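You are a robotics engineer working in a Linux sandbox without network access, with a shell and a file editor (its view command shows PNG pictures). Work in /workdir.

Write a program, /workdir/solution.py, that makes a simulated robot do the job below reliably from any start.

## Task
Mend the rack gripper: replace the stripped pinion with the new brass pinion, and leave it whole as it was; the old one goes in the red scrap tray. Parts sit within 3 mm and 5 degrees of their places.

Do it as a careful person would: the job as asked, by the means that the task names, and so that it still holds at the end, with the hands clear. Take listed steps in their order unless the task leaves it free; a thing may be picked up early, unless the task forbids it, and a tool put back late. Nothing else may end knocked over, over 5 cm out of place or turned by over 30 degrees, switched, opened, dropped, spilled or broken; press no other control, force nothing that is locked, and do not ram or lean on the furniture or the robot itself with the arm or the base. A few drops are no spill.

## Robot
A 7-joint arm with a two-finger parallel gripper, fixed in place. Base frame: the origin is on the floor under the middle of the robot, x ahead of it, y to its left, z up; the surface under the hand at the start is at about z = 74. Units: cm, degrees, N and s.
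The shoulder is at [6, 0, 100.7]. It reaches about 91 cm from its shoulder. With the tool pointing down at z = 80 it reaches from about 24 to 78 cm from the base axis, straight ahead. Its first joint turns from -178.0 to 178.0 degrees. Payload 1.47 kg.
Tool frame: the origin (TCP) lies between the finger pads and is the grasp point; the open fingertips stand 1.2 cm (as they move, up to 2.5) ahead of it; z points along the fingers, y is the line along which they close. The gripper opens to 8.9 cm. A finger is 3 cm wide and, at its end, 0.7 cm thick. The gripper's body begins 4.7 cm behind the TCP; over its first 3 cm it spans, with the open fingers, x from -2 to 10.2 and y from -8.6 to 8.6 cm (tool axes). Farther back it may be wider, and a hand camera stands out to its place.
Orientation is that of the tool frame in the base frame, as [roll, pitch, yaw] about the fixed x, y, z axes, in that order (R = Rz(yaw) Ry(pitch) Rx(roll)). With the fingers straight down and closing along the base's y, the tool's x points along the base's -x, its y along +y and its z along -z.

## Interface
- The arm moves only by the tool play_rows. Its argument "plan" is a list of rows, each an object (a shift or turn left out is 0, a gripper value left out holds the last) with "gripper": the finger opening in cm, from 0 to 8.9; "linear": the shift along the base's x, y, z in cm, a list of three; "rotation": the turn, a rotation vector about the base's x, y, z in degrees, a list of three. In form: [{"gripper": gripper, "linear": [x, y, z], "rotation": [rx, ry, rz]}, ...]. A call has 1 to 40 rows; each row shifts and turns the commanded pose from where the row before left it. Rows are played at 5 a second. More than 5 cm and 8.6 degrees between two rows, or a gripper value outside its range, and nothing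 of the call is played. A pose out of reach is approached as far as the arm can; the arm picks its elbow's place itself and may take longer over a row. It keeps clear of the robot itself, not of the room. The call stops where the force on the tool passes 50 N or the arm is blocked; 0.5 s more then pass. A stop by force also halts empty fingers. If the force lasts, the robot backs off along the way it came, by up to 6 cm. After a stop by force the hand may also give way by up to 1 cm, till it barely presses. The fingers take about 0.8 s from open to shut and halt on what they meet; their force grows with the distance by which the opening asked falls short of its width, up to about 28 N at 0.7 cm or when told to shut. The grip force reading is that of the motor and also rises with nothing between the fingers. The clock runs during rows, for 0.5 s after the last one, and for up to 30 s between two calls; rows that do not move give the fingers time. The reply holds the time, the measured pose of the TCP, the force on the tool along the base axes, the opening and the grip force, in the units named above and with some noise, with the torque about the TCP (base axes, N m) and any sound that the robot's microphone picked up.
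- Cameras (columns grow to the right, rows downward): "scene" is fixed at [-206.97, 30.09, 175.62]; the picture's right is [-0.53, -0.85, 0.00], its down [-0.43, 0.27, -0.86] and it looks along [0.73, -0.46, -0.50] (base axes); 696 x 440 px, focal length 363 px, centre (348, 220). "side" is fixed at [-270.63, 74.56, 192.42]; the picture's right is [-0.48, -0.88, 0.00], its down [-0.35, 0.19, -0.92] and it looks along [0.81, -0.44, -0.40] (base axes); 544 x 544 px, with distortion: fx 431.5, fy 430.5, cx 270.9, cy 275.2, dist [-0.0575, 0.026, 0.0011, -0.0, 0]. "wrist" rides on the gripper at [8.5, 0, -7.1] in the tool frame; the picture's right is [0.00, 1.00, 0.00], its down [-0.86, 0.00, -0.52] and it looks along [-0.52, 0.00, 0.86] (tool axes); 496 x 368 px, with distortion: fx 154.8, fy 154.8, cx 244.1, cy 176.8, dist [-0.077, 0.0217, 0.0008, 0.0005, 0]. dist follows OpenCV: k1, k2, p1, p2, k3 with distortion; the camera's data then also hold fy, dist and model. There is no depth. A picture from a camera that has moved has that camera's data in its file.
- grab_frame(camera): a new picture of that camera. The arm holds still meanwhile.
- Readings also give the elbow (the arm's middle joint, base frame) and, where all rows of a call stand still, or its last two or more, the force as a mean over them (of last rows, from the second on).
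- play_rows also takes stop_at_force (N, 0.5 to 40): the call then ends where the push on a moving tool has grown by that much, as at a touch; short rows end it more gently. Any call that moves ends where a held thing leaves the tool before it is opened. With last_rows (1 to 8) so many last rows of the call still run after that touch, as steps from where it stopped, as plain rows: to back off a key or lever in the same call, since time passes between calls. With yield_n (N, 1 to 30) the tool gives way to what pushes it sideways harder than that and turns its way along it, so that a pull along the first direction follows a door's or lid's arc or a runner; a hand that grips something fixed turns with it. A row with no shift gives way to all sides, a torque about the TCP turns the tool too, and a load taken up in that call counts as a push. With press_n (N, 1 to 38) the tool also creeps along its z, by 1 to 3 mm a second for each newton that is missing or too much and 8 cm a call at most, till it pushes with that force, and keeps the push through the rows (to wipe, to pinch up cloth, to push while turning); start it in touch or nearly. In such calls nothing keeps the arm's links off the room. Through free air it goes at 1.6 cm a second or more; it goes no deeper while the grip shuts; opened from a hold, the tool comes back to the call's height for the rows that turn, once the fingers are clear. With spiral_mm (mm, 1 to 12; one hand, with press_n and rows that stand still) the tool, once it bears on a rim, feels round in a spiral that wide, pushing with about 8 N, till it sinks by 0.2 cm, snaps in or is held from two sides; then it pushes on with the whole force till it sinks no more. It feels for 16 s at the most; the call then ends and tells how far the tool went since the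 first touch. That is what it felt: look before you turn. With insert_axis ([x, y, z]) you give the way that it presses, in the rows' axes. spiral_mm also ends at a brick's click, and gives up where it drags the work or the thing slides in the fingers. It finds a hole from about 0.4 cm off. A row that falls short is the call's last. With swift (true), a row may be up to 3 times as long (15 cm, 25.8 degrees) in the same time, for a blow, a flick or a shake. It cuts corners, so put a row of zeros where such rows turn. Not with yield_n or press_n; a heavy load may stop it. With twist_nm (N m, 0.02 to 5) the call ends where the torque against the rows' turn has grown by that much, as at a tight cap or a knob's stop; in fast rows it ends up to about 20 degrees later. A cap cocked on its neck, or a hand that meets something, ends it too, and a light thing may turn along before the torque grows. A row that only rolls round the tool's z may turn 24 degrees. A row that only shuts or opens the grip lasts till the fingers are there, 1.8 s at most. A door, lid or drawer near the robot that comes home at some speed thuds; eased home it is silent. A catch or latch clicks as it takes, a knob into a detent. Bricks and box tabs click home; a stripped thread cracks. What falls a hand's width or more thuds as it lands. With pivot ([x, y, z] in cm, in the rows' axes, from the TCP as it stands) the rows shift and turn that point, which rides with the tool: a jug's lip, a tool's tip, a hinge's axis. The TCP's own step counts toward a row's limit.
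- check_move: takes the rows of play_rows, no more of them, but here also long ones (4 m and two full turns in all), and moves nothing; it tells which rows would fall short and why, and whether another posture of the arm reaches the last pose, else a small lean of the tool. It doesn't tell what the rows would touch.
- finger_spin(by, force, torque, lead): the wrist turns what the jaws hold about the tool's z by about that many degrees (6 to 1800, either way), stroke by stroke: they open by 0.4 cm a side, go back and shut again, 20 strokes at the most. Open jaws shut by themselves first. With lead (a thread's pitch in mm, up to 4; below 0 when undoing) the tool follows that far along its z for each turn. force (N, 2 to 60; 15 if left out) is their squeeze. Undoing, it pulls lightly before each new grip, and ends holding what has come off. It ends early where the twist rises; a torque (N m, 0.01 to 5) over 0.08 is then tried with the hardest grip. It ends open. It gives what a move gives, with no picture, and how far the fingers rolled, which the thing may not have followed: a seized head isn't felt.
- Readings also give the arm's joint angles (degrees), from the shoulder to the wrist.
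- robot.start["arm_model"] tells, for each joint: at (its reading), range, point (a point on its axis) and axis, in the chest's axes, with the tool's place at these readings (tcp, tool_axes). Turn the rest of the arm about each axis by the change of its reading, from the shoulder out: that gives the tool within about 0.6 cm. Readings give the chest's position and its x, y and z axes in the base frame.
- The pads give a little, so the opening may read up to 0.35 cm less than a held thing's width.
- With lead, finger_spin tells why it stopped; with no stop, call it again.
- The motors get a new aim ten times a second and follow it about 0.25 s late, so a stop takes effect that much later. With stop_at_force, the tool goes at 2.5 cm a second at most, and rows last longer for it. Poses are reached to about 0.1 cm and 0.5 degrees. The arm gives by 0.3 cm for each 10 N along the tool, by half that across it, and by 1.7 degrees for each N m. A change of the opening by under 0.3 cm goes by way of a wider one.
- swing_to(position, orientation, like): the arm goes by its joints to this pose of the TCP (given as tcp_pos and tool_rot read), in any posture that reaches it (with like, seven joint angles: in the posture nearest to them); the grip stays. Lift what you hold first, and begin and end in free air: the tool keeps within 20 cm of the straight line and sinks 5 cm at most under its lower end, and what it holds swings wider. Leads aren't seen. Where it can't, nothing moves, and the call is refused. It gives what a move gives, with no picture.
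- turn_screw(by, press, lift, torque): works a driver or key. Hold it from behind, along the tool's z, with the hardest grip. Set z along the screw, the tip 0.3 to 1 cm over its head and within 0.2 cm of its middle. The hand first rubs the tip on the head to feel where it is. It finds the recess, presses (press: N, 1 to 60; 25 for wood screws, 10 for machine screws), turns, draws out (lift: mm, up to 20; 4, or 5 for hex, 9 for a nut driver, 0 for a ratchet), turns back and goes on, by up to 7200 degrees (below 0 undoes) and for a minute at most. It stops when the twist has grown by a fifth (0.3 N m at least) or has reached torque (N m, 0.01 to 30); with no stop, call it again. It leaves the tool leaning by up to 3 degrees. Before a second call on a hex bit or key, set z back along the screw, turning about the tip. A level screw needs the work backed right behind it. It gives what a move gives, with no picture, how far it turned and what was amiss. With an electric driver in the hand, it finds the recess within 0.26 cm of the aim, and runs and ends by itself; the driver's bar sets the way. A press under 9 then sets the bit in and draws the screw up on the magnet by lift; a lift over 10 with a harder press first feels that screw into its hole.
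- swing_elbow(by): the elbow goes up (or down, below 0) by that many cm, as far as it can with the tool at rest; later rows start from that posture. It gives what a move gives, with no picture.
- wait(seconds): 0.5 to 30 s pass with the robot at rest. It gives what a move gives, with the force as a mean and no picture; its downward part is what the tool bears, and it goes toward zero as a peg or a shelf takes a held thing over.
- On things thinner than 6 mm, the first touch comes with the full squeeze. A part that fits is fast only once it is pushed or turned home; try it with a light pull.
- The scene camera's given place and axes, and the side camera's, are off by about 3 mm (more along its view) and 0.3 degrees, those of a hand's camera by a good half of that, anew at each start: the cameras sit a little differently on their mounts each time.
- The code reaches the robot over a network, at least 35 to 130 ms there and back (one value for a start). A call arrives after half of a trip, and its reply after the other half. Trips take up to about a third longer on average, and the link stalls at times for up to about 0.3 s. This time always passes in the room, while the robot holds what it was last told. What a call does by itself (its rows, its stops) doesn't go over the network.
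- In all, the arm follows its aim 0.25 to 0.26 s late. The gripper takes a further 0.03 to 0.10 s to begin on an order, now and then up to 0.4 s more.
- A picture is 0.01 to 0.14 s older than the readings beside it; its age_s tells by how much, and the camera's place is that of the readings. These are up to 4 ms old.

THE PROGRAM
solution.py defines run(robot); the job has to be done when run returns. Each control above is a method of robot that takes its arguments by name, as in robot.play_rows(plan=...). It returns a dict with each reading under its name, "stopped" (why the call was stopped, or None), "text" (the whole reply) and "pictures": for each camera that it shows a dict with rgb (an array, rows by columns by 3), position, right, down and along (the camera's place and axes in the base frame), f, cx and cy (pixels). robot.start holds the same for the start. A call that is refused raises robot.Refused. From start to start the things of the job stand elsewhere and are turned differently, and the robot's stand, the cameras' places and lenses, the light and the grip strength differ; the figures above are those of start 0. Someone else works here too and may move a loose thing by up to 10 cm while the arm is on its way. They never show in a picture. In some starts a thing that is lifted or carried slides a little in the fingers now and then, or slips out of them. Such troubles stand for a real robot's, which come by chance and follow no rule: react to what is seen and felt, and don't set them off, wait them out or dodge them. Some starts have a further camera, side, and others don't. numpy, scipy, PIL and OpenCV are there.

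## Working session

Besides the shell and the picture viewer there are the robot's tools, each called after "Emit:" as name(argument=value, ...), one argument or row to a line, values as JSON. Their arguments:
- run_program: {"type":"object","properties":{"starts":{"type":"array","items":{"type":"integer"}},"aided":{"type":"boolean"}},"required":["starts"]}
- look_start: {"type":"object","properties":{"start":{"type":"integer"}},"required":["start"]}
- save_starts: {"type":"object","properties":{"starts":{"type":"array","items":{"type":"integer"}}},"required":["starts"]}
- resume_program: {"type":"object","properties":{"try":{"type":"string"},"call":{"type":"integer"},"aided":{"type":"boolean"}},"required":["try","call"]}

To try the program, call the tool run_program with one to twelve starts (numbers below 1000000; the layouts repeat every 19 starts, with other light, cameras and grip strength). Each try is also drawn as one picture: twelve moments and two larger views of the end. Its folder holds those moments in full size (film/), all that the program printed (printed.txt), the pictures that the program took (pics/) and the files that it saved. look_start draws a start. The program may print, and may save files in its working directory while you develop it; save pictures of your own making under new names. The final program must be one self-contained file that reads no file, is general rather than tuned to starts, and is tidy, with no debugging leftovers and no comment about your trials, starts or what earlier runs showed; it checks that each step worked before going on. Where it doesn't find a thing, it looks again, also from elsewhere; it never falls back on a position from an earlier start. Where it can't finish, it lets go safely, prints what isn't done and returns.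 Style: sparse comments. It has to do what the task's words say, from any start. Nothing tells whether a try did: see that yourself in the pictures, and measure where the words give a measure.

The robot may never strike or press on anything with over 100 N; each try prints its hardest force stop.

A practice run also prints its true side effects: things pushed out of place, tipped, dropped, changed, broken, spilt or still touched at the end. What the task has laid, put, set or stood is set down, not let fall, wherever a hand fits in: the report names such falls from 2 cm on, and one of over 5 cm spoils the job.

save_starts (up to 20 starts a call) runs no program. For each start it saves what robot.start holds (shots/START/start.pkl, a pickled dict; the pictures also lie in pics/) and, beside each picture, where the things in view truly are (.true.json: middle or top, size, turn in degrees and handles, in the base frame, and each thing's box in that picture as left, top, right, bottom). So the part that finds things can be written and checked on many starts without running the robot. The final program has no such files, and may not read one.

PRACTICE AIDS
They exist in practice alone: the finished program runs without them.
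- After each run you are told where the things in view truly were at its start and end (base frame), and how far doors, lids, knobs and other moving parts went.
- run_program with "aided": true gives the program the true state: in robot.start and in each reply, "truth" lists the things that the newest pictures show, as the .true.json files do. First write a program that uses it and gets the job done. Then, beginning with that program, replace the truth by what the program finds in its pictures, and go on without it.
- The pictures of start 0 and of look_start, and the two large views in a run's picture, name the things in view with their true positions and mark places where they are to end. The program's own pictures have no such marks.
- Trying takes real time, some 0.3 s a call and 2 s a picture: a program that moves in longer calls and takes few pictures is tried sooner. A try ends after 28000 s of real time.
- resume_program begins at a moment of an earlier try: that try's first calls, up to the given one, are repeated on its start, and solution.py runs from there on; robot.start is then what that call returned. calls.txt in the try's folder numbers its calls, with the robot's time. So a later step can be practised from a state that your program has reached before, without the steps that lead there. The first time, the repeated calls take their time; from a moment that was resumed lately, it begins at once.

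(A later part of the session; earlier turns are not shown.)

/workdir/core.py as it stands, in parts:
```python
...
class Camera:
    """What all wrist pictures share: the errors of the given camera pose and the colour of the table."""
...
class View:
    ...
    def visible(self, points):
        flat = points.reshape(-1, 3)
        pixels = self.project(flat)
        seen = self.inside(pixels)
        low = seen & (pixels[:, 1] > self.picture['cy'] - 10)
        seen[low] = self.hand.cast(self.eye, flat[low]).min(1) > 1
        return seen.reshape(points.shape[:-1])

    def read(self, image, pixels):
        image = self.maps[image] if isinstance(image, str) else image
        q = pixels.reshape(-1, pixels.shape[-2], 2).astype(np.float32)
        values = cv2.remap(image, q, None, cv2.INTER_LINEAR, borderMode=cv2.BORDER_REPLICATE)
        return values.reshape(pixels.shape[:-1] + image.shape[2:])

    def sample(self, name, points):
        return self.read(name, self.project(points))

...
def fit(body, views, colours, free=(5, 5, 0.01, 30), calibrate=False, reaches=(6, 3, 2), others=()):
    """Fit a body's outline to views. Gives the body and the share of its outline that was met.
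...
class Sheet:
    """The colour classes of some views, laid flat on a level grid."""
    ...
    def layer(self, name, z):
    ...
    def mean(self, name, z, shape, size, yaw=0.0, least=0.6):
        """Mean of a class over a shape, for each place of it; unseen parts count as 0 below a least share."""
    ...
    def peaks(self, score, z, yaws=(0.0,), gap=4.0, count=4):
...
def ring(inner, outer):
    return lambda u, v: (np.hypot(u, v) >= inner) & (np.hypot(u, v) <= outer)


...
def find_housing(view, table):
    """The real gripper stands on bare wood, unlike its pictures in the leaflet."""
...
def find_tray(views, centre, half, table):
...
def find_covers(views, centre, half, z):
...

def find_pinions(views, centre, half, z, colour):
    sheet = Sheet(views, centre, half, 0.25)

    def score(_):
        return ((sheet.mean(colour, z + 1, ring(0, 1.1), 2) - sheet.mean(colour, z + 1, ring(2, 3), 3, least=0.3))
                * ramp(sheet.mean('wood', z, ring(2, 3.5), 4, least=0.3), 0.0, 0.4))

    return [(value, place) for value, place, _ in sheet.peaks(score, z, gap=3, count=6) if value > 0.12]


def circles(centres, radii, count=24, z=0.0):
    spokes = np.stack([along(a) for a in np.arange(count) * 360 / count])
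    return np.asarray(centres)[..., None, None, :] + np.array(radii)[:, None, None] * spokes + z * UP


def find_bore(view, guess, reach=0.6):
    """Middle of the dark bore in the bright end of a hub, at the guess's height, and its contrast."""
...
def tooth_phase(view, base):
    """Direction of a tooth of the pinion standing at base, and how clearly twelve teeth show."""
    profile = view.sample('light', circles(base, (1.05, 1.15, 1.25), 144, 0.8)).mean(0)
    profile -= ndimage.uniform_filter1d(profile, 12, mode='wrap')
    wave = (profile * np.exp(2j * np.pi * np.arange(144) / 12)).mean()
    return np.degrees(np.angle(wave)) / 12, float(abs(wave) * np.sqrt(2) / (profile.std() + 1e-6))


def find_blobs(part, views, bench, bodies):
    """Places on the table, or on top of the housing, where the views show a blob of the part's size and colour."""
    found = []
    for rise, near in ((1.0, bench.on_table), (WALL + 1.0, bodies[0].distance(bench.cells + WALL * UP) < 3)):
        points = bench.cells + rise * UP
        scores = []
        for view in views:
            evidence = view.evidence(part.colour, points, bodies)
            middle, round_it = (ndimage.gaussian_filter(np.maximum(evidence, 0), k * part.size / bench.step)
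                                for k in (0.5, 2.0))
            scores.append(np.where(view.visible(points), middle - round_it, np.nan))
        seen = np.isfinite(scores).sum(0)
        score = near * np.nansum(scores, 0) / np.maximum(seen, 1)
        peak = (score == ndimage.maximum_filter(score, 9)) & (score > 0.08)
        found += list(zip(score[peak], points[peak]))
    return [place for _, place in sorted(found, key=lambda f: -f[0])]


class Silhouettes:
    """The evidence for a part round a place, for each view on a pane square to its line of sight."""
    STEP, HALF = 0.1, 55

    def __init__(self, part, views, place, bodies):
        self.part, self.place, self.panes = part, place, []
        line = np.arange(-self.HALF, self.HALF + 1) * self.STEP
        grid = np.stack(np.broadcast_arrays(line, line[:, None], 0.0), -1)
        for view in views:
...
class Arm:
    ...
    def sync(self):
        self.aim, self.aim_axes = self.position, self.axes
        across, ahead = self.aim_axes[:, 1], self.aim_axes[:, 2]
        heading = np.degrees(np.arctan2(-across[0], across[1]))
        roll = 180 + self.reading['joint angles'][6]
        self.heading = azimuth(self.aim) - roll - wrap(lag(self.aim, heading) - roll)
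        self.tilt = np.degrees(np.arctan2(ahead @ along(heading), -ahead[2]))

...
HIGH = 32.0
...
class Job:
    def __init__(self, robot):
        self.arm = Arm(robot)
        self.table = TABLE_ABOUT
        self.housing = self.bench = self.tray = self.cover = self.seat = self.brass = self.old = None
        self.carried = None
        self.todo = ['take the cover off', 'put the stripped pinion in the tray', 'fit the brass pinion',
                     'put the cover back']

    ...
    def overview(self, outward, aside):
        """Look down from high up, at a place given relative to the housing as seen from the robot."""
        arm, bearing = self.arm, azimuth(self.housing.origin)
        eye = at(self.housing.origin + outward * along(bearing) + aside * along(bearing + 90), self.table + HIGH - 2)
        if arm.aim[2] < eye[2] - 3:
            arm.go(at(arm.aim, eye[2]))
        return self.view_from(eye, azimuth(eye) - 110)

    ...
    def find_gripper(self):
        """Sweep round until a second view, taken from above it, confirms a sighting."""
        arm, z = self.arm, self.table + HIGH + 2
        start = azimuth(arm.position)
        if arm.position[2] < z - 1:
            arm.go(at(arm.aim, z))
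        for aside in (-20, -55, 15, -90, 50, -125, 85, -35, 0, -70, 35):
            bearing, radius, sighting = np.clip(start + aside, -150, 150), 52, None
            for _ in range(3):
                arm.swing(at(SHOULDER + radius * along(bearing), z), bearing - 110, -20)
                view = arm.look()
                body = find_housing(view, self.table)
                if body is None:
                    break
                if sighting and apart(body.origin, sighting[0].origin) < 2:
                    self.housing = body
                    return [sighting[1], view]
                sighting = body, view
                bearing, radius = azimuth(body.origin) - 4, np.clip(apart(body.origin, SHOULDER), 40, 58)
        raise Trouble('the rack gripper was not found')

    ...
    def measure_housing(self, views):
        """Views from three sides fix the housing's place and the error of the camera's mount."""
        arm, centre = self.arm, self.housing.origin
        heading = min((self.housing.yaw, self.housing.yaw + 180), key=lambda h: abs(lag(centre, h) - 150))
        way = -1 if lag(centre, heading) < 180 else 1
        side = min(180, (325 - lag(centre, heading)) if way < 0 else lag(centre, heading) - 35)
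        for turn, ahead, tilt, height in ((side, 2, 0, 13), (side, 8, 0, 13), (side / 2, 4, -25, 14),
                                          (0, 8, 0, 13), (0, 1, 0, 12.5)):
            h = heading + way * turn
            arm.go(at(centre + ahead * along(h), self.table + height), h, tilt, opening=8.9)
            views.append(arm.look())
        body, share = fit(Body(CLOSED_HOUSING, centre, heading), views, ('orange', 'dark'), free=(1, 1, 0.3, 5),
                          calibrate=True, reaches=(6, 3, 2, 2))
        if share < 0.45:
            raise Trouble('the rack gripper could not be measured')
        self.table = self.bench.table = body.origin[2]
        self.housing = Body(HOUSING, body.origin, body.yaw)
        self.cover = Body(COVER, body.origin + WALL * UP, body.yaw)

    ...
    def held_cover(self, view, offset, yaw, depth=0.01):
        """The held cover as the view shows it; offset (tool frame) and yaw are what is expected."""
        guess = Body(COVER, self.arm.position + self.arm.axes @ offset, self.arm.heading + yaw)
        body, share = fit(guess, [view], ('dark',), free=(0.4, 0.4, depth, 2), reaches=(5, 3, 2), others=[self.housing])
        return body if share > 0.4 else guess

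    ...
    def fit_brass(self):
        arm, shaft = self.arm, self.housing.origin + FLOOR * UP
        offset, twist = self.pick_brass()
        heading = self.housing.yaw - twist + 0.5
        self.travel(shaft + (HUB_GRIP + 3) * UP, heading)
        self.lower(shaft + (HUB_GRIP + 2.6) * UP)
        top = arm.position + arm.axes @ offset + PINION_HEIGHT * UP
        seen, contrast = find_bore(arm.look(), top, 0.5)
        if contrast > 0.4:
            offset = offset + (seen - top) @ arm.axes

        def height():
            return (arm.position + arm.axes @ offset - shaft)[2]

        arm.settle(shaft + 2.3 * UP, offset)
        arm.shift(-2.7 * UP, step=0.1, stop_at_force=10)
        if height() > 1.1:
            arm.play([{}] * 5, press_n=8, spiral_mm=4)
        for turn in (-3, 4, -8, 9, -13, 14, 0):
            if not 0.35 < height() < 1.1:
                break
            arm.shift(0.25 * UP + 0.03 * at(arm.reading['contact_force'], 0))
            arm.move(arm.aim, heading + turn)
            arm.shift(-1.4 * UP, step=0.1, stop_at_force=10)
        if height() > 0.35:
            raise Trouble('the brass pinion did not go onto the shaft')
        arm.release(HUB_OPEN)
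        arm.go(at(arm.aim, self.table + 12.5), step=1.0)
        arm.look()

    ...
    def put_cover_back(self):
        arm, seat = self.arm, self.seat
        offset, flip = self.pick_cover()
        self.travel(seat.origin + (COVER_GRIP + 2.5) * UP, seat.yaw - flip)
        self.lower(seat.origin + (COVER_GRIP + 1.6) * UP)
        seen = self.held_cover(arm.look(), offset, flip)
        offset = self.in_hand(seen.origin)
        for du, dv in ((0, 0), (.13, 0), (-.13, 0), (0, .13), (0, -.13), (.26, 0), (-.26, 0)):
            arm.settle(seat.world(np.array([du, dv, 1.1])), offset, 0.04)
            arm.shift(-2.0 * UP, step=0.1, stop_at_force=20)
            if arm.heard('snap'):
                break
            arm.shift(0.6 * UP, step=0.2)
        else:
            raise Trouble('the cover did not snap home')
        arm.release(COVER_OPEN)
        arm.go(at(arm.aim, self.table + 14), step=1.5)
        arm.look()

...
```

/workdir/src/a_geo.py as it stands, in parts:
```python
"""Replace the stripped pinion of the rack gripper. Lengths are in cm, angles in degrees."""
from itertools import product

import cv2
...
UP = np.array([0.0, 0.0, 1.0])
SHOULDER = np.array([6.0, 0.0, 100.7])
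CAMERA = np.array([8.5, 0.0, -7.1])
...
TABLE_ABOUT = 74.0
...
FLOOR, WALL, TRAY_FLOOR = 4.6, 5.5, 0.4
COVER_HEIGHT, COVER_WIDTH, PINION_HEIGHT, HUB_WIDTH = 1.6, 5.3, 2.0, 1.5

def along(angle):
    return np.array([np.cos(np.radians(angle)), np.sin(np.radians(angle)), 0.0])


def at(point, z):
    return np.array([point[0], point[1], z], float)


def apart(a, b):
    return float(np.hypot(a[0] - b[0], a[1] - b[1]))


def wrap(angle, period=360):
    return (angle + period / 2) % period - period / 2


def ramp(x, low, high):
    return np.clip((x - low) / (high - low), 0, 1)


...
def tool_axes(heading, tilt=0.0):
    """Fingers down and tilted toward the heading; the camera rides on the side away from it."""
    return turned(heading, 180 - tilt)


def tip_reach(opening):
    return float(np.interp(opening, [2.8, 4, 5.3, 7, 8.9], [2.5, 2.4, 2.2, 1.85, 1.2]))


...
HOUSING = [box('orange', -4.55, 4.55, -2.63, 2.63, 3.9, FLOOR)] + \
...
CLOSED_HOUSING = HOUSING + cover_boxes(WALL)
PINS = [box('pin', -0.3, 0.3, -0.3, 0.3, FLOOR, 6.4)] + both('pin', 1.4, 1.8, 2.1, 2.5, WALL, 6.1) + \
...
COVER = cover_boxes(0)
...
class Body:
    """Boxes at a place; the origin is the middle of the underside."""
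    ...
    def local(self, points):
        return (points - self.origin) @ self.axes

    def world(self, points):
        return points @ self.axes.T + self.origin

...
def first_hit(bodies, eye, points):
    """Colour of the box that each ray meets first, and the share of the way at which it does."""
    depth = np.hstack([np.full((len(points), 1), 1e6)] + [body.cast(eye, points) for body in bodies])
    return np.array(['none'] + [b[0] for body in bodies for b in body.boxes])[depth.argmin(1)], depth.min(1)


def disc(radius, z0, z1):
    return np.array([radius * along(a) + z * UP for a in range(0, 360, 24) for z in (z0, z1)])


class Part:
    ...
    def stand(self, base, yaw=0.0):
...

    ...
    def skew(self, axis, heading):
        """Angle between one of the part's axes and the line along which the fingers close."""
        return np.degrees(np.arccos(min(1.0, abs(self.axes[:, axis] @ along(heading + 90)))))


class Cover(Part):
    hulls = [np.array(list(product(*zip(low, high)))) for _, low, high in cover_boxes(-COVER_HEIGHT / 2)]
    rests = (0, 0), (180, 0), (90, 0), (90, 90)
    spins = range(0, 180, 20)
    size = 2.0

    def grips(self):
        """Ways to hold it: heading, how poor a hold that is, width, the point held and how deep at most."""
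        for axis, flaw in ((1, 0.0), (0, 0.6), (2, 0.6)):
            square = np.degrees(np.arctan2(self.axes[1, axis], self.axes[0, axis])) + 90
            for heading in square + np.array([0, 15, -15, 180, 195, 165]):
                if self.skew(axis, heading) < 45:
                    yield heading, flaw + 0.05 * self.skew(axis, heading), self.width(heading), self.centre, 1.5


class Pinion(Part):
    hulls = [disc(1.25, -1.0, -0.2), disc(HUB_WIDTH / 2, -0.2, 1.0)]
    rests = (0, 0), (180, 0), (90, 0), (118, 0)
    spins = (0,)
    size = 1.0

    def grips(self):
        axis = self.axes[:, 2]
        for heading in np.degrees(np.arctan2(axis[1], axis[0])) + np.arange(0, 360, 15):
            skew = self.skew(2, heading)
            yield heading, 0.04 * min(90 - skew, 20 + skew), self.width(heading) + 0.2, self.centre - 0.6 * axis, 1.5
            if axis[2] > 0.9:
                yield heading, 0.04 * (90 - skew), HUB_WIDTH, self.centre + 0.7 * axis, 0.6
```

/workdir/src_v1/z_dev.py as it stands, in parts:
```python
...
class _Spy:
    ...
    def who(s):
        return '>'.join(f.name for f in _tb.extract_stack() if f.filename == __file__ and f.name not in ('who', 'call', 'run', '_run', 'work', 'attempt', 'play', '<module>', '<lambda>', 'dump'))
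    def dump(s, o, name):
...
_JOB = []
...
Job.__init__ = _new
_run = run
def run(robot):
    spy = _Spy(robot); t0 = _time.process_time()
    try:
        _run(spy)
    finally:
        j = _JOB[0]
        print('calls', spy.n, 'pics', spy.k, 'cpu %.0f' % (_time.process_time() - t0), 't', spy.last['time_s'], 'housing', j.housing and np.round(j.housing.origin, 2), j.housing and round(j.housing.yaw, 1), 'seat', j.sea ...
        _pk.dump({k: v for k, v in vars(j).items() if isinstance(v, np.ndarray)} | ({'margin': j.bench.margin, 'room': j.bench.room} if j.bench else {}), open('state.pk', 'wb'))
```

View /workdir/tmp/a.png

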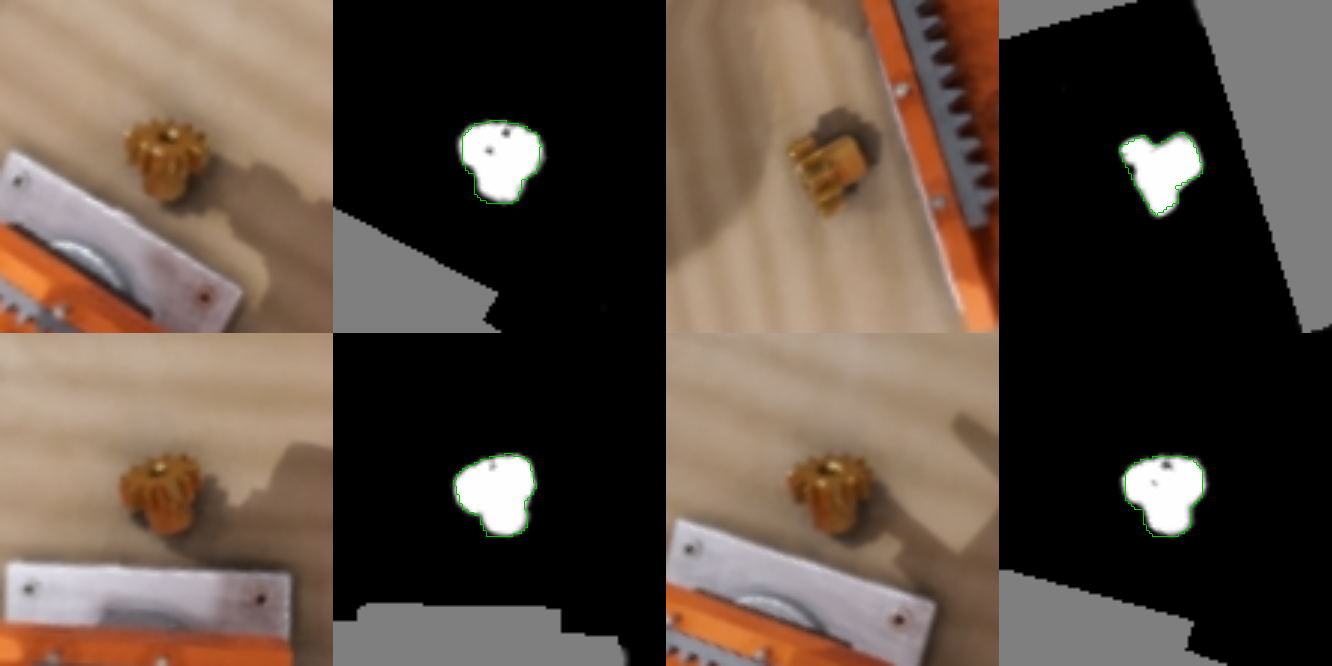

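```bash
cd /workdir && cat > src/d_arm.py <<'E'
class Trouble(Exception):
    """A step went wrong and may be tried again."""


def azimuth(point):
    return np.degrees(np.arctan2(point[1] - SHOULDER[1], point[0] - SHOULDER[0]))


def lag(point, heading):
    """The wrist's roll for this heading; its range is about 0 to 360."""
    return (azimuth(point) - heading) % 360


def strain(place, heading, tilt):
    """How near a pose comes to the ends of the wrist's roll and of the arm's reach."""
    wrist = place - 26.9 * tool_axes(heading, tilt)[:, 2] - 7.6 * along(azimuth(place))
    return np.interp(abs(lag(place, heading) - 180), [130, 155, 165], [0, 1, 30]) + \
        np.interp(np.linalg.norm(wrist - SHOULDER), [16, 22, 61.5, 63.5, 65], [30, 0, 0, 1.5, 30])


class Arm:
    def __init__(self, robot):
        self.robot, self.reading, self.camera = robot, robot.start, Camera()
        self.held = self.grasp = None
        self.snapped = False
        self.sync()

    @property
    def position(self):
        return np.array(self.reading['tcp_pos'], float)

    @property
    def axes(self):
        return Rotation.from_euler('xyz', self.reading['tool_rot'], degrees=True).as_matrix()

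    @property
    def opening(self):
        return float(self.reading['gripper_width'])

    @property
    def force(self):
        return np.array(self.reading['contact_force'], float)

    def sync(self):
        self.aim, self.aim_axes = self.position, self.axes
        across, ahead = self.aim_axes[:, 1], self.aim_axes[:, 2]
        heading = np.degrees(np.arctan2(-across[0], across[1]))
        roll = 180 + self.reading['joint angles'][6]
        self.heading = azimuth(self.aim) - roll - wrap(lag(self.aim, heading) - roll)
        self.tilt = np.degrees(np.arctan2(ahead @ along(heading), -ahead[2]))

    def note(self, reply):
        self.reading, part = reply, self.held
        sounds = str(reply.get('heard', ''))
        if 'snap' in sounds or 'pop' in sounds:
            self.snapped = sounds.rfind('snap') > sounds.rfind('pop')
        if part and (self.opening < 0.25 or 'left the tool' in str(reply['stopped'])):
            self.held, part.centre, part.fallen = None, None, True
            self.sync()
            raise Trouble(f'the {part.name} slipped out of the fingers')
        if part:
            part.centre, part.axes = self.position + self.axes @ self.grasp[0], self.axes @ self.grasp[1]

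    def play(self, rows, **options):
        self.note(self.robot.play_rows(plan=rows, **options))
        if self.reading['stopped'] or 'out of reach' in self.reading['text'] or 'press_n' in options:
            self.sync()
        return bool(self.reading['stopped'])

    def move(self, target, heading=None, tilt=None, step=4.0, opening=None, **options):
        """Go in a straight line; tells whether something stopped the move."""
        heading = self.heading if heading is None else azimuth(target) - lag(target, heading)
        tilt = self.tilt if tilt is None else tilt
        shift, turn, lean = target - self.aim, heading - self.heading, tilt - self.tilt
        rest = Rotation.from_matrix(tool_axes(self.heading, self.tilt).T @ self.aim_axes).as_rotvec(degrees=True)
        count = int(max(np.linalg.norm(shift) / step, (np.hypot(turn, lean) + np.linalg.norm(rest)) / 8)) + 1
        rows, axes = [], self.aim_axes
        for share in np.arange(1, count + 1) / count:
            goal = tool_axes(self.heading + share * turn, self.tilt + share * lean) \
                @ Rotation.from_rotvec((1 - share) * rest, degrees=True).as_matrix()
            rows.append({'linear': (shift / count).tolist(),
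                         'rotation': Rotation.from_matrix(goal @ axes.T).as_rotvec(degrees=True).tolist()})
            axes = goal
        if opening is not None:
            rows[0]['gripper'] = float(opening)
        self.aim, self.aim_axes, self.heading, self.tilt = np.array(target, float), axes, heading, tilt
        return any(self.play(rows[first:first + 40], **options) for first in range(0, count, 40))

    def shift(self, by, step=1.0, **options):
        count = min(40, int(np.linalg.norm(by) / step) + 1)
        self.aim = self.aim + by
        return self.play([{'linear': (by / count).tolist()}] * count, **options)

    def go(self, target, heading=None, tilt=None, **options):
        """A move through free air."""
        if self.move(target, heading, tilt, **options):
            raise Trouble('the hand met something on its way')
        if np.linalg.norm(self.position - target) > 1.5:
            raise Trouble('a pose is out of reach')

    def lower(self, target):
        """Come down toward a place, ready to stop at a touch."""
        back = self.aim - target
        if self.move(target, step=0.5, stop_at_force=5):
            self.shift(2 * back / max(np.linalg.norm(back), 0.1))
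            raise Trouble('the hand met something on its way down')

    def settle(self, target, point=None, within=0.05):
        """Bring the TCP, or another point that rides with the tool, onto the target."""
        offset = np.zeros(3) if point is None else (point - self.position) @ self.axes
        for _ in range(5):
            error = target - self.position - self.axes @ offset
            if np.hypot(*error[:2]) < within and abs(error[2]) < 2 * within or np.linalg.norm(self.force) > 4:
                break
            self.shift(error * (0.6 if np.linalg.norm(error) < 0.3 else 0.9))

    def swing(self, target, heading, tilt=0.0):
        """Go by the joints, into the posture with the elbow upright."""
        like = [azimuth(target), 10, 0, 100, 0, 75, lag(target, heading) - 180]
        angles = Rotation.from_matrix(tool_axes(heading, tilt)).as_euler('xyz', degrees=True)
        try:
            self.note(self.robot.swing_to(position=target.tolist(), orientation=angles.tolist(), like=like))
        except self.robot.Refused:
            self.move(target, heading, tilt)
        self.sync()

    def hold(self, part):
        self.held, self.grasp = part, ((part.centre - self.position) @ self.axes, self.axes.T @ part.axes)

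    def grip(self, part, least, most):
        before = self.opening
        self.play([{'gripper': 0.0}])
        if not least < self.opening < most:
            self.release(before)
            raise Trouble(f'the {part.name} was not caught')
        self.hold(part)

    def release(self, opening=None):
        """Open the fingers and draw them back."""
        self.held = None
        self.play([{'gripper': min(8.9, opening or self.opening + SLACK)}])
        self.shift(-4 * self.aim_axes[:, 2])

    def look(self):
        picture = self.robot.grab_frame(camera='wrist')['pictures']['wrist']
        return View(self.camera, picture, self.position, self.axes, self.opening)


def hand_points(opening):
    """Points on the skin of the hand and wrist (tool frame), the fingertips as far out as they get in closing."""
    y, tip = opening / 2, tip_reach(opening - SLACK)
    finger = ((y - SLACK / 2, tip), (y, tip), (y + 0.7, tip), (y + 0.9, 1.3), (y + 1.1, 0.4), (y + 1.4, -0.9),
              (y + 1.7, -2.1), (y + 3, -3.0), (y + 3.8, -3.5), (y + 4.6, -4.1), (y + 4.8, -6))
    points = [(x, side * b, z) for x in np.linspace(-1.5, 1.5, 5) for side in (-1, 1) for b, z in finger]
    points += [(x, b, -4.5) for x in (-2, 0, 2) for b in np.linspace(-5.5, 5.5, 9)]
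    points += [(x, b, -4.7) for x in np.linspace(2, 10.2, 8) for b in np.linspace(-3, 3, 5)]
    points += [(x, b, -10) for x in (-4.5, 3, 11) for b in (-5, 0, 5)]
    points += [(*(radius * along(a))[:2], z) for radius, z in ((4.5, -14), (5, -18), (6, -23), (7, -29))
               for a in range(0, 360, 45)]
    return np.array(points)


class Bench:
    """The bare table, and the unknown things on it, which are taken to rise steeply from their edges."""

    def __init__(self, views, centre, table, known):
        self.table, self.step = table, 0.5
        sheet = Sheet(views, centre, 45, self.step)
        self.corner = np.array([sheet.x[0, 0], sheet.y[0, 0]])
        self.cells = np.stack([sheet.x, sheet.y, np.full(sheet.x.shape, table)], -1)
        once = np.max([view.visible(self.cells) * view.sample('wood', self.cells) for view in views], 0) > 0.5
        patches = ndimage.label(ndimage.binary_opening(once, iterations=2))[0]
        wood = patches == np.bincount(patches[patches > 0], minlength=1).argmax()
        self.room = ndimage.distance_transform_edt(wood & (sheet.layer('wood', table)[0] > 0.6)) * self.step
        before = np.max([self.lookup(wood, at(SHOULDER, 0) + s * (self.cells - at(SHOULDER, 0)), 0)
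                         for s in np.linspace(0.2, 1, 50)], 0)
        taken = np.min([body.distance(self.cells + 2 * UP) for body in known], 0) < 2.5
        unknown = ndimage.binary_opening(before & ~wood & ~taken, iterations=3)
        self.margin = (ndimage.distance_transform_edt(~unknown) - ndimage.distance_transform_edt(unknown)) * self.step
        self.on_table = taken | before & ~unknown

    def lookup(self, grid, points, outside):
        index = (points[..., 1::-1] - self.corner[::-1]) / self.step
        return ndimage.map_coordinates(grid, np.moveaxis(index, -1, 0), order=0, cval=outside)

    def distance(self, points):
        margin, height = self.lookup(self.margin, points, 9), points[..., 2] - self.table
        return np.maximum.reduce([margin, (height - 2.5 + 2 * margin) / 2.24, height - 28])


E
sed -i 's/^COVER_HEIGHT, COVER_WIDTH, PINION_HEIGHT, HUB_WIDTH = 1.6, 5.3, 2.0, 1.5/&\n\n# How much wider than a part the fingers open, and the height of free travel over everything on the table.\nSLACK, HIGH = 1.35, 32.0/' src/a_geo.py
python3 - <<'E'
s=open('/workdir/src/a_geo.py').read()
s=s.replace("""                if self.skew(axis, heading) < 45:
                    yield heading, flaw + 0.05 * self.skew(axis, heading), self.width(heading), self.centre, 1.5
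""","""                skew = self.skew(axis, heading)
                if skew < 45:
                    yield heading, flaw + 0.05 * skew, self.width(heading), self.centre + 0.6 * UP, 1.8
""")
s=s.replace("""    size = 2.0
""","""    size, grip_width, grip_height, symmetry = 2.0, COVER_WIDTH, 2.5, 180
""")
s=s.replace("""    size = 1.0
""","""    size, grip_width, grip_height, symmetry = 1.0, HUB_WIDTH, 3.55, 30
""")
s=s.replace("""class Cover(Part):""","""    def righting(self, heading, tilt):
        \"\"\"The tilt at which a hand that took it thus sets it down upright, or a quarter turn nearer to that.\"\"\"
        up = self.axes[:, 2]
        lean = wrap(np.degrees(np.arctan2(up @ along(heading), up[2])) + 30) - 30
        goal = tilt + max(lean, -90)
        return goal if self.skew(2, heading) > 70 and -61 < goal < 31 else tilt


class Cover(Part):""").replace("""along(heading + 90)))))


    def righting""","""along(heading + 90)))))

    def righting""")
open('/workdir/src/a_geo.py','w').write(s)
E
cat > src/e_job.py <<'E'
Option = namedtuple('Option', 'liking opening poses')


class Workshop:
    """What is known of the bench, and the ways of getting about it and of finding things on it."""

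    def __init__(self, robot):
        self.arm, self.table = Arm(robot), TABLE_ABOUT
        self.housing = self.bench = self.tray = None
        self.cover = Cover('cover', 'dark')
        self.old, self.brass = Pinion('stripped pinion', 'steel'), Pinion('brass pinion', 'brass')

    def bodies(self, but=None):
        parts = [p.body for p in (self.cover, self.old, self.brass)
                 if p.centre is not None and p is not but and p is not self.arm.held]
        return [body for body in (self.housing, self.tray) if body is not None] + parts

    def skin(self, opening):
        points, arm = hand_points(opening), self.arm
        return np.vstack([points, arm.grasp[0] + arm.held.points @ arm.grasp[1].T]) if arm.held else points

    def swept(self, poses, opening):
        skin = self.skin(opening)
        return np.vstack([place + skin @ tool_axes(heading, tilt).T for place, heading, tilt in poses])

    def clearance(self, points, but=None):
        return min(thing.distance(points).min() for thing in self.bodies(but) + [self.bench])

    def choose(self, options, but=None):
        """The best liked option that also has room for the hand and suits the arm; and that room."""
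        best, merit, roll = None, -np.inf, lag(self.arm.aim, self.arm.heading)
        for option in sorted(options, key=lambda o: -o.liking):
            if option.liking <= merit:
                break
            value = option.liking - max(strain(*pose) for pose in option.poses)
            value -= 0.002 * abs(lag(*option.poses[0][:2]) - roll)
            if value > merit:
                room = self.clearance(self.swept(option.poses, option.opening), but)
                value -= np.interp(room, [-5, 0, 0.5, 2], [30, 6, 1, 0])
                if value > merit:
                    best, merit = (option, room), value
        if best is None:
            raise Trouble('there is no pose for the hand')
        return best

    def rise(self):
        arm = self.arm
        if arm.aim[2] < self.table + HIGH - 4:
            arm.move(at(arm.aim, max(arm.aim[2], self.table + 14)))
            arm.go(at(SHOULDER + min(apart(arm.aim, SHOULDER), 58) * along(azimuth(arm.aim)), self.table + HIGH - 2))

    def travel(self, target, heading, tilt=0.0, opening=None):
        """Rise no more than needed, cross over and stay above the target."""
        arm = self.arm
        if abs(arm.reading['joint angles'][2]) > 70:
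            self.rise()
            arm.swing(arm.aim, arm.heading)
        turn = azimuth(target) - lag(target, heading) - arm.heading
        path = [(at(arm.aim + s * (target - arm.aim), 0), arm.heading + s * turn, arm.tilt + s * (tilt - arm.tilt))
                for s in np.linspace(0, 1, 25)]
        points = self.swept(path, max(arm.opening, opening or 0))
        z = max(arm.aim[2], target[2], self.table + 2.6 - points[:, 2].min())
        while z < self.table + HIGH and self.clearance(points + z * UP) < 0.7:
            z += 0.5
        if z > arm.aim[2] + 0.2:
            arm.go(at(arm.aim, z), step=2.0)
        arm.go(at(target, z), heading, tilt, opening=opening, step=2.5 if arm.held else 4.0)

    def view_by(self, options):
        option = self.choose(options)[0]
        place, heading, tilt = option.poses[0]
        self.travel(place, heading, tilt, None if self.arm.held else option.opening)
        if self.arm.aim[2] > place[2] + 1:
            self.arm.go(place)
        return self.arm.look()

    def view_over(self, place, opening):
        return self.view_by(Option(-0.2 * rise, opening, [(place + 6 * along(heading) + rise * UP, heading, 0)])
                            for heading in self.arm.heading + np.arange(0, 360, 15) for rise in (12, 16))

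    def view_aslant(self, place, views):
        """Look at a place from a side that is new and open."""
        options, bodies = [], [self.housing]
        for heading, (back, rise) in product(range(0, 360, 15), ((4, 8), (2, 12), (-2, 16))):
            tcp = place - back * along(heading) + rise * UP
            eye = tcp + tool_axes(heading) @ CAMERA
            blocked = (first_hit(bodies, eye, place + disc(1.5, 0, 0))[1] < 0.9).mean()
            novelty = min(np.linalg.norm(eye - view.eye) for view in views)
            options.append(Option(0.12 * min(novelty, 18) - 0.1 * rise - 4 * blocked, 8.9, [(tcp, heading, 0)]))
        return self.view_by(options)

    def overview(self, outward, aside):
        """Look down from high up, at a place given relative to the housing as seen from the robot."""
        bearing = azimuth(self.housing.origin)
        eye = self.housing.origin + outward * along(bearing) + aside * along(bearing + 90)
        eye = SHOULDER + np.clip(apart(eye, SHOULDER), 34, 57) * along(azimuth(eye))
        heading = azimuth(eye) - 110
        self.rise()
        self.arm.go(at(eye - tool_axes(heading, -20) @ CAMERA, self.table + HIGH - 2), heading, -20)
        return self.arm.look()

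    def overviews(self):
        for outward, aside in ((-7, 0), (-7, 18), (-7, -18), (5, 8), (-20, 0), (-16, 32), (-16, -32)):
            yield self.overview(outward, aside)

    def find_gripper(self):
        """Sweep round until a second view, taken from above it, confirms a sighting."""
        arm, z = self.arm, self.table + HIGH + 2
        start = azimuth(arm.position)
        self.rise()
        for aside in (-20, -55, 15, -90, 50, -125, 85, -35, 0, -70, 35):
            bearing, radius, sighting = np.clip(start + aside, -150, 150), 52, None
            for _ in range(3):
                arm.swing(at(SHOULDER + radius * along(bearing), z), bearing - 110, -20)
                view = arm.look()
                body = find_housing(view, self.table)
                if body is None:
                    break
                if sighting and apart(body.origin, sighting[0].origin) < 2:
                    self.housing = body
                    return [sighting[1], view]
                sighting = body, view
                bearing, radius = azimuth(body.origin) - 4, np.clip(apart(body.origin, SHOULDER), 40, 58)
        raise Trouble('the rack gripper was not found')

    def survey(self):
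        views = self.find_gripper() + [self.overview(-7, 16), self.overview(-7, -16)]
        self.housing = fit(self.housing, views, ('orange', 'dark'), free=(1, 1, 0.5, 5))[0]
        self.table = self.housing.origin[2]
        self.tray = find_tray(views, self.housing.origin, 40, self.table)
        spots = find_pinions(views, self.housing.origin, 35, self.table)
        close = self.measure_housing(views)
        self.bench = Bench(views + close, self.housing.origin, self.table, self.bodies())
        if spots:
            self.brass.stand(at(spots[0], self.table))

    def measure_housing(self, views):
        """Close views from three sides fix the housing's place and the error of the camera's mount."""
        arm, centre, close = self.arm, self.housing.origin, []
        heading = min((self.housing.yaw, self.housing.yaw + 180), key=lambda h: abs(lag(centre, h) - 150))
        way = -1 if lag(centre, heading) < 180 else 1
        side = min(180, (325 - lag(centre, heading)) if way < 0 else lag(centre, heading) - 35)
        for turn, ahead, tilt, height in ((side, 2, 0, 13), (side, 8, 0, 13), (side / 2, 4, -25, 14),
                                          (0, 8, 0, 13), (0, 1, 0, 12.5)):
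            h = heading + way * turn
            arm.go(at(centre + ahead * along(h), self.table + height), h, tilt, opening=8.9)
            close.append(arm.look())
        body, share = fit(Body(CLOSED_HOUSING, centre, heading), views + close, ('orange', 'dark'),
                          free=(1, 1, 0.3, 5), calibrate=True, reaches=(6, 3, 2, 2))
        if share < 0.45:
            raise Trouble('the rack gripper could not be measured')
        self.table = body.origin[2]
        self.housing = Body(HOUSING + PINS, body.origin, body.yaw)
        self.cover.stand(body.origin + WALL * UP, body.yaw)
        return close

    def find_scrap_tray(self):
        for view in self.overviews():
            tray = find_tray([view], self.housing.origin, 40, self.table)
            if tray is not None:
                self.tray = find_tray([self.view_over(tray.origin, self.arm.opening)], tray.origin, 20, self.table)
                if self.tray is not None:
                    return
        raise Trouble('the scrap tray was not found')

    def locate(self, part):
        """Find out where and how a part lies, from three views of each blob that could be it."""
        def guesses():
            if last is not None:
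                yield last
            for view in self.overviews():
                yield from find_blobs(part, view, self.bench, self.bodies())[:2]

        last, part.centre, tried = part.centre, None, []
        for guess in guesses():
            if any(apart(guess, place) < 2.5 for place in tried):
                continue
            views = [self.view_over(guess, 8.9)]
            blobs = [blob for blob in find_blobs(part, views[0], self.bench, self.bodies())
                     if apart(blob, guess) < 12 and all(apart(blob, place) > 2.5 for place in tried)]
            tried += [guess] + blobs[:1]
            if blobs:
                views.append(self.view_aslant(blobs[0], views))
                views.append(self.view_aslant(blobs[0], views))
                centre, axes, quality = find_pose(part, views, blobs[0], self.table, self.bodies())
                if quality > 0.25:
                    part.centre, part.axes = centre, axes
                    return
        raise Trouble(f'the {part.name} was not found')


class Handling(Workshop):
    """Picking parts up, putting them down and standing them upright."""

    def approach(self, option, rise):
        place, heading, tilt = option.poses[0]
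        above = place - rise * tool_axes(heading, tilt)[:, 2]
        self.travel(above, heading, tilt, option.opening)
        self.arm.lower(above)

    def close_on(self, part, place, least, most):
        self.arm.lower(place - 0.3 * self.arm.aim_axes[:, 2])
        self.arm.settle(place)
        self.arm.grip(part, least, most)

    def pull(self, length):
        arm, part = self.arm, self.arm.held
        if arm.shift(-length * arm.aim_axes[:, 2], step=0.2, stop_at_force=22):
            arm.release()
            raise Trouble(f'the {part.name} is stuck')

    def square_grip(self, part, turns=None):
        """The grip from straight above on an upright part, and the room that it has."""
        place = part.base + part.grip_height * UP
        return self.choose((Option(-0.3 * bool(turn), part.grip_width + SLACK,
                                   [(place + rise * UP, part.yaw + turn, 0) for rise in (0, 1.5, 3)])
                            for turn in turns or range(0, 360, part.symmetry)), part)

    def pick_loose(self, part, right=True):
        """Pick a part up however it lies. Gives the tilt at which to set it down."""
        options = []
        for (heading, flaw, width, point, deepest), tilt in product(part.grips(), (30, 0, -20, -40)):
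            goal = part.righting(heading, tilt) if right else tilt
            axes, after, skin = tool_axes(heading, tilt), tool_axes(heading, goal)[2], hand_points(width + SLACK)
            for side, depth in product((0, -0.7, 0.7), np.arange(deepest, -0.1, -0.2)):
                place = point - axes @ [side, 0, tip_reach(width) - depth]
                if place[2] + (skin @ axes[2]).min() < self.table + 0.15:
                    continue
                fall = ((part.centre + part.points @ part.axes.T - place) @ axes @ after).min() - (skin @ after).min()
                liking = 3 * min(depth, 0.6) + 0.5 * depth - flaw - 0.7 * abs(side) - 0.01 * abs(tilt) \
                    + abs(goal - tilt) / 30 - max(fall - 0.2, 0)
                options.append(Option(liking, min(8.9, width + SLACK),
                                      [(place - back * axes[:, 2], heading, tilt) for back in (0, 1.5, 3)]))
        option, room = self.choose(options, part)
        if room < 0:
            raise Trouble(f'the fingers cannot get at the {part.name}')
        place, heading, tilt = option.poses[0]
        goal = part.righting(heading, tilt) if right else tilt
        self.approach(option, 3)
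        self.close_on(part, place, 0.25, option.opening - 0.15)
        self.pull(2.5)
        return goal

    def placing(self, spot, heading, tilt):
        """The pose in which the held part is over a spot and it, or the fingers, just touch there."""
        axes = tool_axes(heading, tilt)
        depth = (self.skin(self.arm.opening) @ axes[2]).min()
        return at(spot - axes @ self.arm.grasp[0], spot[2] - depth), heading, tilt

    def set_down(self, place):
        arm = self.arm
        arm.lower(place + 1.6 * UP)
        if not arm.shift(-2.6 * UP, step=0.15, stop_at_force=4):
            raise Trouble(f'nothing bore the {arm.held.name} where it was to stand')
        arm.release()

    def park(self, tilt=0.0):
        """Set the held part down on bare table near by; a fallen one with room to turn it over."""
        arm, part, bench = self.arm, self.arm.held, self.bench
        cells, room = bench.cells[::3, ::3].reshape(-1, 3), bench.room[::3, ::3].ravel()
        liking = np.minimum(room, 7) - 0.12 * np.linalg.norm(cells - part.centre, axis=1)
        liking += sum(np.minimum(body.distance(cells + 2 * UP), 8) for body in self.bodies())
        options = []
        for i in np.argsort(-liking)[:150]:
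            for heading in azimuth(cells[i]) - np.array([90, 115, 245, 270]) if part.fallen else [arm.heading]:
                place = self.placing(cells[i], heading, tilt)[0]
                poses = [(place + UP, heading, tilt)]
                if part.fallen:
                    poses += [(cells[i] + 4 * UP, heading + turn, 30) for turn in (0, 180)]
                options.append(Option(liking[i], arm.opening + SLACK, poses))
        place, heading, tilt = self.choose(options)[0].poses[0]
        self.travel(place + UP, heading, tilt)
        try:
            self.set_down(place - UP)
        except Trouble:
            if arm.held:
                bench.room[np.linalg.norm(bench.cells - at(place, self.table), axis=-1) < 7] = 0
            raise

    def stand_up(self, part):
        """Regrip a part until it stands upright on the table, with room for the hand round it."""
        part.fallen = True
        for _ in range(6):
            self.locate(part)
            if part.axes[2, 2] > 0.995 and abs(part.base[2] - self.table) < 0.15 and self.square_grip(part)[1] > 0.6:
                part.fallen = False
                return
            self.park(self.pick_loose(part))
        raise Trouble(f'the {part.name} could not be stood up')

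    def pick_upright(self, part, measure):
        """Grip a part squarely. measure(view, reach) updates its place, if it is seen within that reach."""
        arm = self.arm
        if part.fallen or part.centre is None:
            self.stand_up(part)
        for _ in range(3):
            view = self.view_over(part.centre, part.grip_width + SLACK)
            seen = measure(view, 13)
            if not seen or apart(part.centre, view.eye) < 6.5:
                break
        option, room = self.square_grip(part)
        if not seen or room < 0.4:
            part.fallen = True
            raise Trouble(f'the {part.name} does not stand free where it was')
        self.approach(option, 4.8 - part.grip_height + 0.9)
        if not measure(arm.look(), 0.7):
            raise Trouble(f'the {part.name} has been moved')
        self.close_on(part, part.base + part.grip_height * UP, part.grip_width - 0.3, part.grip_width + 0.3)

    def empty_hand(self):
        if self.arm.held:
            self.arm.held.fallen = True
            self.pull(2.5)
            self.park()


class Job(Handling):
    def __init__(self, robot):
        super().__init__(robot)
        self.seat = None
        self.steps = [('find the rack gripper', self.survey, 3),
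                      ('take the cover off', self.take_cover_off, 8),
                      ('put the stripped pinion in the tray', self.scrap_old_pinion, 8),
                      ('fit the brass pinion', self.fit_brass, 10),
                      ('put the cover back', self.put_cover_back, 10)]

    def measure_brass(self, view, reach):
        brass = self.brass
        spots = [spot for spot in find_pinions([view], brass.base, reach + 3, self.table)
                 if apart(spot, brass.base) < reach + 0.3]
        if not spots:
            return False
        if reach < 1:
            top, contrast = find_bore(view, brass.base + PINION_HEIGHT * UP, 0.4)
            if contrast > 0.4:
                brass.stand(at(top, self.table), brass.yaw)
            return True
        top, contrast = find_bore(view, spots[0] + PINION_HEIGHT * UP)
        base = at(top, self.table) if contrast > 0.1 else spots[0]
        brass.stand(base, tooth_phase(view, base)[0])
        return True

    def measure_cover(self, view, reach):
        cover = self.cover
        guesses = find_covers([view], cover.base, reach, self.table) if reach > 1 else [Body(COVER, cover.base, cover.yaw)]
        fits = [fit(guess, [view], ('dark',), reaches=(5, 3, 2), others=[self.housing]) for guess in guesses]
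        body, share = max(fits, key=lambda f: f[1], default=(None, 0))
        if share < 0.5:
            return False
        turn = wrap(body.yaw - cover.yaw, 180)
        if reach < 1 and (apart(body.origin, cover.base) > reach or abs(turn) > 4):
            return False
        cover.stand(body.origin, cover.yaw + turn)
        return True

    def held_cover(self, depth):
        """The gripped cover as the camera sees it, or None; depth is how far its height may be off."""
        guess = Body(COVER, self.cover.base, self.cover.yaw)
        body, share = fit(guess, [self.arm.look()], ('dark',), free=(0.4, 0.4, depth, 1), reaches=(5, 3, 2),
                          others=[self.housing])
        return body if share > 0.4 else None

    def take_cover_off(self):
        cover = self.cover
        if cover.fallen:
            return self.stand_up(cover)
        option = self.square_grip(cover, [0])[0]
        self.approach(option, 3)
        self.close_on(cover, option.poses[0][0], COVER_WIDTH - 0.3, COVER_WIDTH + 0.3)
        self.seat = self.held_cover(0.01) or Body(COVER, cover.base, cover.yaw)
        self.pull(1.6)
        self.park()

    def in_tray(self, point):
        u, v, height = self.tray.local(point)
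        return abs(u) < 5 and abs(v) < 3.5 and height < 3

    def carry_to_tray(self):
        arm = self.arm
        for _ in range(4):
            tray = self.tray
            spots = [tray.world(np.array([u, v, TRAY_FLOOR + 0.8])) for u in (-2.5, 0, 2.5) for v in (-1, 0, 1)]
            options = [Option(-0.2 * apart(spot, tray.origin) + 0.05 * tilt, arm.opening + SLACK,
                              [self.placing(spot + rise * UP, heading, tilt) for rise in (0, 3)])
                       for spot, heading, tilt in product(spots, range(0, 360, 15), (0, -20))]
            option = self.choose(options)[0]
            above, heading, tilt = option.poses[1]
            self.travel(above, heading, tilt)
            arm.lower(above)
            self.tray = find_tray([arm.look()], tray.origin, 15, self.table)
            if self.tray is None:
                self.find_scrap_tray()
            elif apart(self.tray.origin, tray.origin) < 1 and abs(wrap(self.tray.yaw - tray.yaw, 180)) < 15:
                return self.set_down(option.poses[0][0] - 0.8 * UP)
        raise Trouble('the scrap tray could not be reached')

    def scrap_old_pinion(self):
        old = self.old
        if self.tray is None:
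            self.find_scrap_tray()
        if old.fallen:
            self.locate(old)
            self.pick_loose(old, right=False)
        else:
            old.stand(self.housing.origin + FLOOR * UP, self.housing.yaw)
            option = self.square_grip(old, [0])[0]
            self.approach(option, 2.5)
            self.close_on(old, option.poses[0][0], HUB_WIDTH - 0.3, HUB_WIDTH + 0.3)
            self.pull(2.4)
        self.carry_to_tray()
        old.fallen = True
        if not any(map(self.in_tray, find_blobs(old, self.arm.look(), self.bench, self.bodies(old)))):
            self.locate(old)
            if not self.in_tray(old.centre):
                raise Trouble('the stripped pinion is not in the tray')

    def fit_brass(self):
        arm, brass, shaft = self.arm, self.brass, self.housing.origin + FLOOR * UP
        self.pick_upright(brass, self.measure_brass)
        heading = self.housing.yaw - wrap(brass.yaw - arm.heading, 30) + 0.5
        above = shaft + (brass.grip_height + 2.6) * UP
        self.travel(above, heading)
        arm.lower(above)
        top = brass.base + PINION_HEIGHT * UP
        seen, contrast = find_bore(arm.look(), top, 0.5)
        if abs(arm.opening - HUB_WIDTH) > 0.25 or contrast > 0.4 and apart(seen, top) > 0.45:
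            raise Trouble('the brass pinion has shifted in the fingers')
        if contrast > 0.4:
            brass.centre += seen - top
            arm.hold(brass)

        def height():
            return brass.base[2] - shaft[2]

        arm.settle(shaft + 2.3 * UP, brass.base)
        arm.shift(-2.7 * UP, step=0.1, stop_at_force=10)
        if height() > 1.25:
            arm.play([{}] * 5, press_n=8, spiral_mm=4)
        for turn in (-3, 4, -8, 9, -13, 14, 0):
            if not 0.45 < height() < 1.25:
                break
            arm.shift(0.25 * UP + 0.03 * at(arm.force, 0))
            arm.move(arm.aim, heading + turn, 0)
            arm.shift(-1.4 * UP, step=0.1, stop_at_force=10)
        if height() > 0.45:
            raise Trouble('the brass pinion did not go onto the shaft')
        arm.release()
        brass.stand(shaft)
        shapes = Silhouettes(brass, [arm.look()], brass.centre, [self.housing])
        rise = max(np.arange(-0.4, 2.1, 0.1), key=lambda r: shapes.score(brass.centre + r * UP, brass.axes))
        print('brass rise', rise, shapes.quality(brass.centre + rise * UP, brass.axes))
        if rise > 0.5 or shapes.quality(brass.centre + rise * UP, brass.axes) < 0.1:
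            brass.fallen = True
            raise Trouble('the brass pinion is not seated')

    def put_cover_back(self):
        arm, cover, seat = self.arm, self.cover, self.seat
        known = not cover.fallen
        self.pick_upright(cover, self.measure_cover)
        above = seat.origin + (cover.grip_height + 1.6) * UP
        flip = 180 * round((cover.yaw - arm.heading) / 180) if known else 0
        heading = min((seat.yaw - flip, seat.yaw), key=lambda h: strain(above, h, 0) > 2)
        self.travel(above, heading)
        arm.lower(above)
        seen = self.held_cover(0.15)
        if seen is None or abs(arm.opening - COVER_WIDTH) > 0.25:
            raise Trouble('the cover has shifted in the fingers')
        print('held cover', np.round((seen.origin - cover.base) @ arm.axes, 2), round(wrap(seen.yaw - arm.heading, 180), 1))
        cover.stand(seen.origin, seen.yaw)
        arm.hold(cover)
        arm.snapped = False
        for du, dv in ((0, 0), (.13, 0), (-.13, 0), (0, .13), (0, -.13), (.26, 0), (-.26, 0)):
            arm.settle(seat.world(np.array([du, dv, 1.1])), cover.base, 0.04)
            arm.shift(-2.0 * UP, step=0.1, stop_at_force=20)
            if arm.snapped:
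                break
            arm.shift(0.6 * UP, step=0.2)
        else:
            raise Trouble('the cover did not snap home')
        arm.release()
        cover.stand(seat.origin, seat.yaw)
        body, share = fit(seat, [arm.look()], ('dark',), free=(0.05, 0.05, 1, 1), others=[self.housing])
        print('cover rise', body.origin[2] - seat.origin[2], share)
        if not arm.snapped or share < 0.4 or body.origin[2] > seat.origin[2] + 0.35:
            cover.fallen = True
            raise Trouble('the cover is not seated')

    def work(self):
        while self.steps:
            name, step, tries = self.steps[0]
            for left in reversed(range(tries)):
                try:
                    self.empty_hand()
                    step()
                    break
                except (Trouble, self.arm.robot.Refused) as trouble:
                    print(f'Trying to {name}: {trouble}.')
                    if not left:
                        raise
            self.steps.pop(0)

    def stand_clear(self):
        for action in (self.empty_hand, self.empty_hand, self.rise):
            try:
                action()
            except (Trouble, self.arm.robot.Refused) as trouble:
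                print(f'Standing clear: {trouble}.')


def run(robot):
    job = Job(robot)
    try:
        job.work()
        print('Done: the brass pinion is fitted, the cover is back on and the stripped pinion is in the tray.')
    except Exception as trouble:
        print(f'Stopped ({trouble}). Not done: {", ".join(step[0] for step in job.steps)}.')
    job.stand_clear()
E
python3 - <<'E'
s=open('/workdir/src/a_geo.py').read()
s=s.replace("from itertools import product\n","from collections import namedtuple\nfrom itertools import product\n")
open('/workdir/src/a_geo.py','w').write(s)
s=open('/workdir/src/c_find.py').read()
a=s.index('def find_pinions'); b=s.index('def circles')
s=s[:a]+'''def find_pinions(views, centre, half, z):
    sheet = Sheet(views, centre, half, 0.25)

    def score(_):
        return ((sheet.mean('brass', z + 1, ring(0, 1.1), 2) - sheet.mean('brass', z + 1, ring(2, 3), 3, least=0.3))
                * ramp(sheet.mean('wood', z, ring(2, 3.5), 4, least=0.3), 0.0, 0.4))

    return [place for value, place, _ in sheet.peaks(score, z, gap=3) if value > 0.12]


'''+s[b:]
a=s.index('def find_blobs'); b=s.index('class Silhouettes')
s=s[:a]+'''def find_blobs(part, view, bench, bodies):
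    """Places on the table, or on the housing (the first body), where the view shows a blob like the part."""
    found = []
    for rise, near in ((1.0, bench.on_table), (WALL + 1.0, bodies[0].distance(bench.cells + WALL * UP) < 2)):
        points = bench.cells + rise * UP
        evidence = np.maximum(view.evidence(part.colour, points, bodies), 0)
        middle, round_it = (ndimage.gaussian_filter(evidence, k * part.size / bench.step) for k in (0.6, 2.0))
        score = near * (middle - 1.5 * round_it)
        peak = (score == ndimage.maximum_filter(score, 9)) & (score > 0.06)
        found += list(zip(score[peak], points[peak]))
    return [place for _, place in sorted(found, key=lambda f: -f[0])]


'''+s[b:]
open('/workdir/src/c_find.py','w').write(s)
s=open('/workdir/src/z_dev.py').read()
s=s.replace("'play', '<module>'","'play', '<genexpr>', 'guesses', 'overviews', 'view_by', '<module>'")
s=s.replace("""_run = run
""","""_run = run
_work = Job.work
def _w(self):
    try: _work(self)
    except Trouble: raise
    except Exception: _tb.print_exc(limit=-3); raise
Job.work = _w
_find_pose = find_pose
def find_pose(part, views, guess, table, bodies):
    t0 = _time.process_time(); c, R, q = _find_pose(part, views, guess, table, bodies); spy = _JOB[0].arm.robot
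    t = spy.T.get({'cover': 'gear cover'}.get(part.name, part.name))
    print('  pose', part.name[:5], 'pic', spy.k - 1, np.round(c, 1), 'tilt %.0f q %.2f' % (np.degrees(np.arccos(np.clip(R[2, 2], -1, 1))), q), '| true', t and (t['centre'], t['tilt']))
    _pk.dump(dict(name=part.name, pics=list(range(spy.k - len(views), spy.k)), guess=guess, table=table, bodies=[(b.boxes, b.origin, b.axes) for b in bodies], c=c, R=R, q=q, true=t, mount=views[0].camera.mount, drift=views[0].camera.drift, wood=views[0].camera.wood), open(f'pose_{spy.k - 1}.pk', 'wb'))
    return c, R, q
""")
s=s.replace("""_pk.dump({k: v for k, v in vars(j).items() if isinstance(v, np.ndarray)} | ({'margin': j.bench.margin, 'room': j.bench.room} if j.bench else {}), open('state.pk', 'wb'))""","""_pk.dump(dict(bench=j.bench and vars(j.bench), housing=j.housing and (j.housing.origin, j.housing.yaw), tray=j.tray and (j.tray.origin, j.tray.yaw)), open('state.pk', 'wb'))""")
open('/workdir/src/z_dev.py','w').write(s)
E
./build.sh dev && python3 -c "import solution" && python3 -m pyflakes core.py 2>&1 | head
```

```text
python3.13: No module named pyflakes
```

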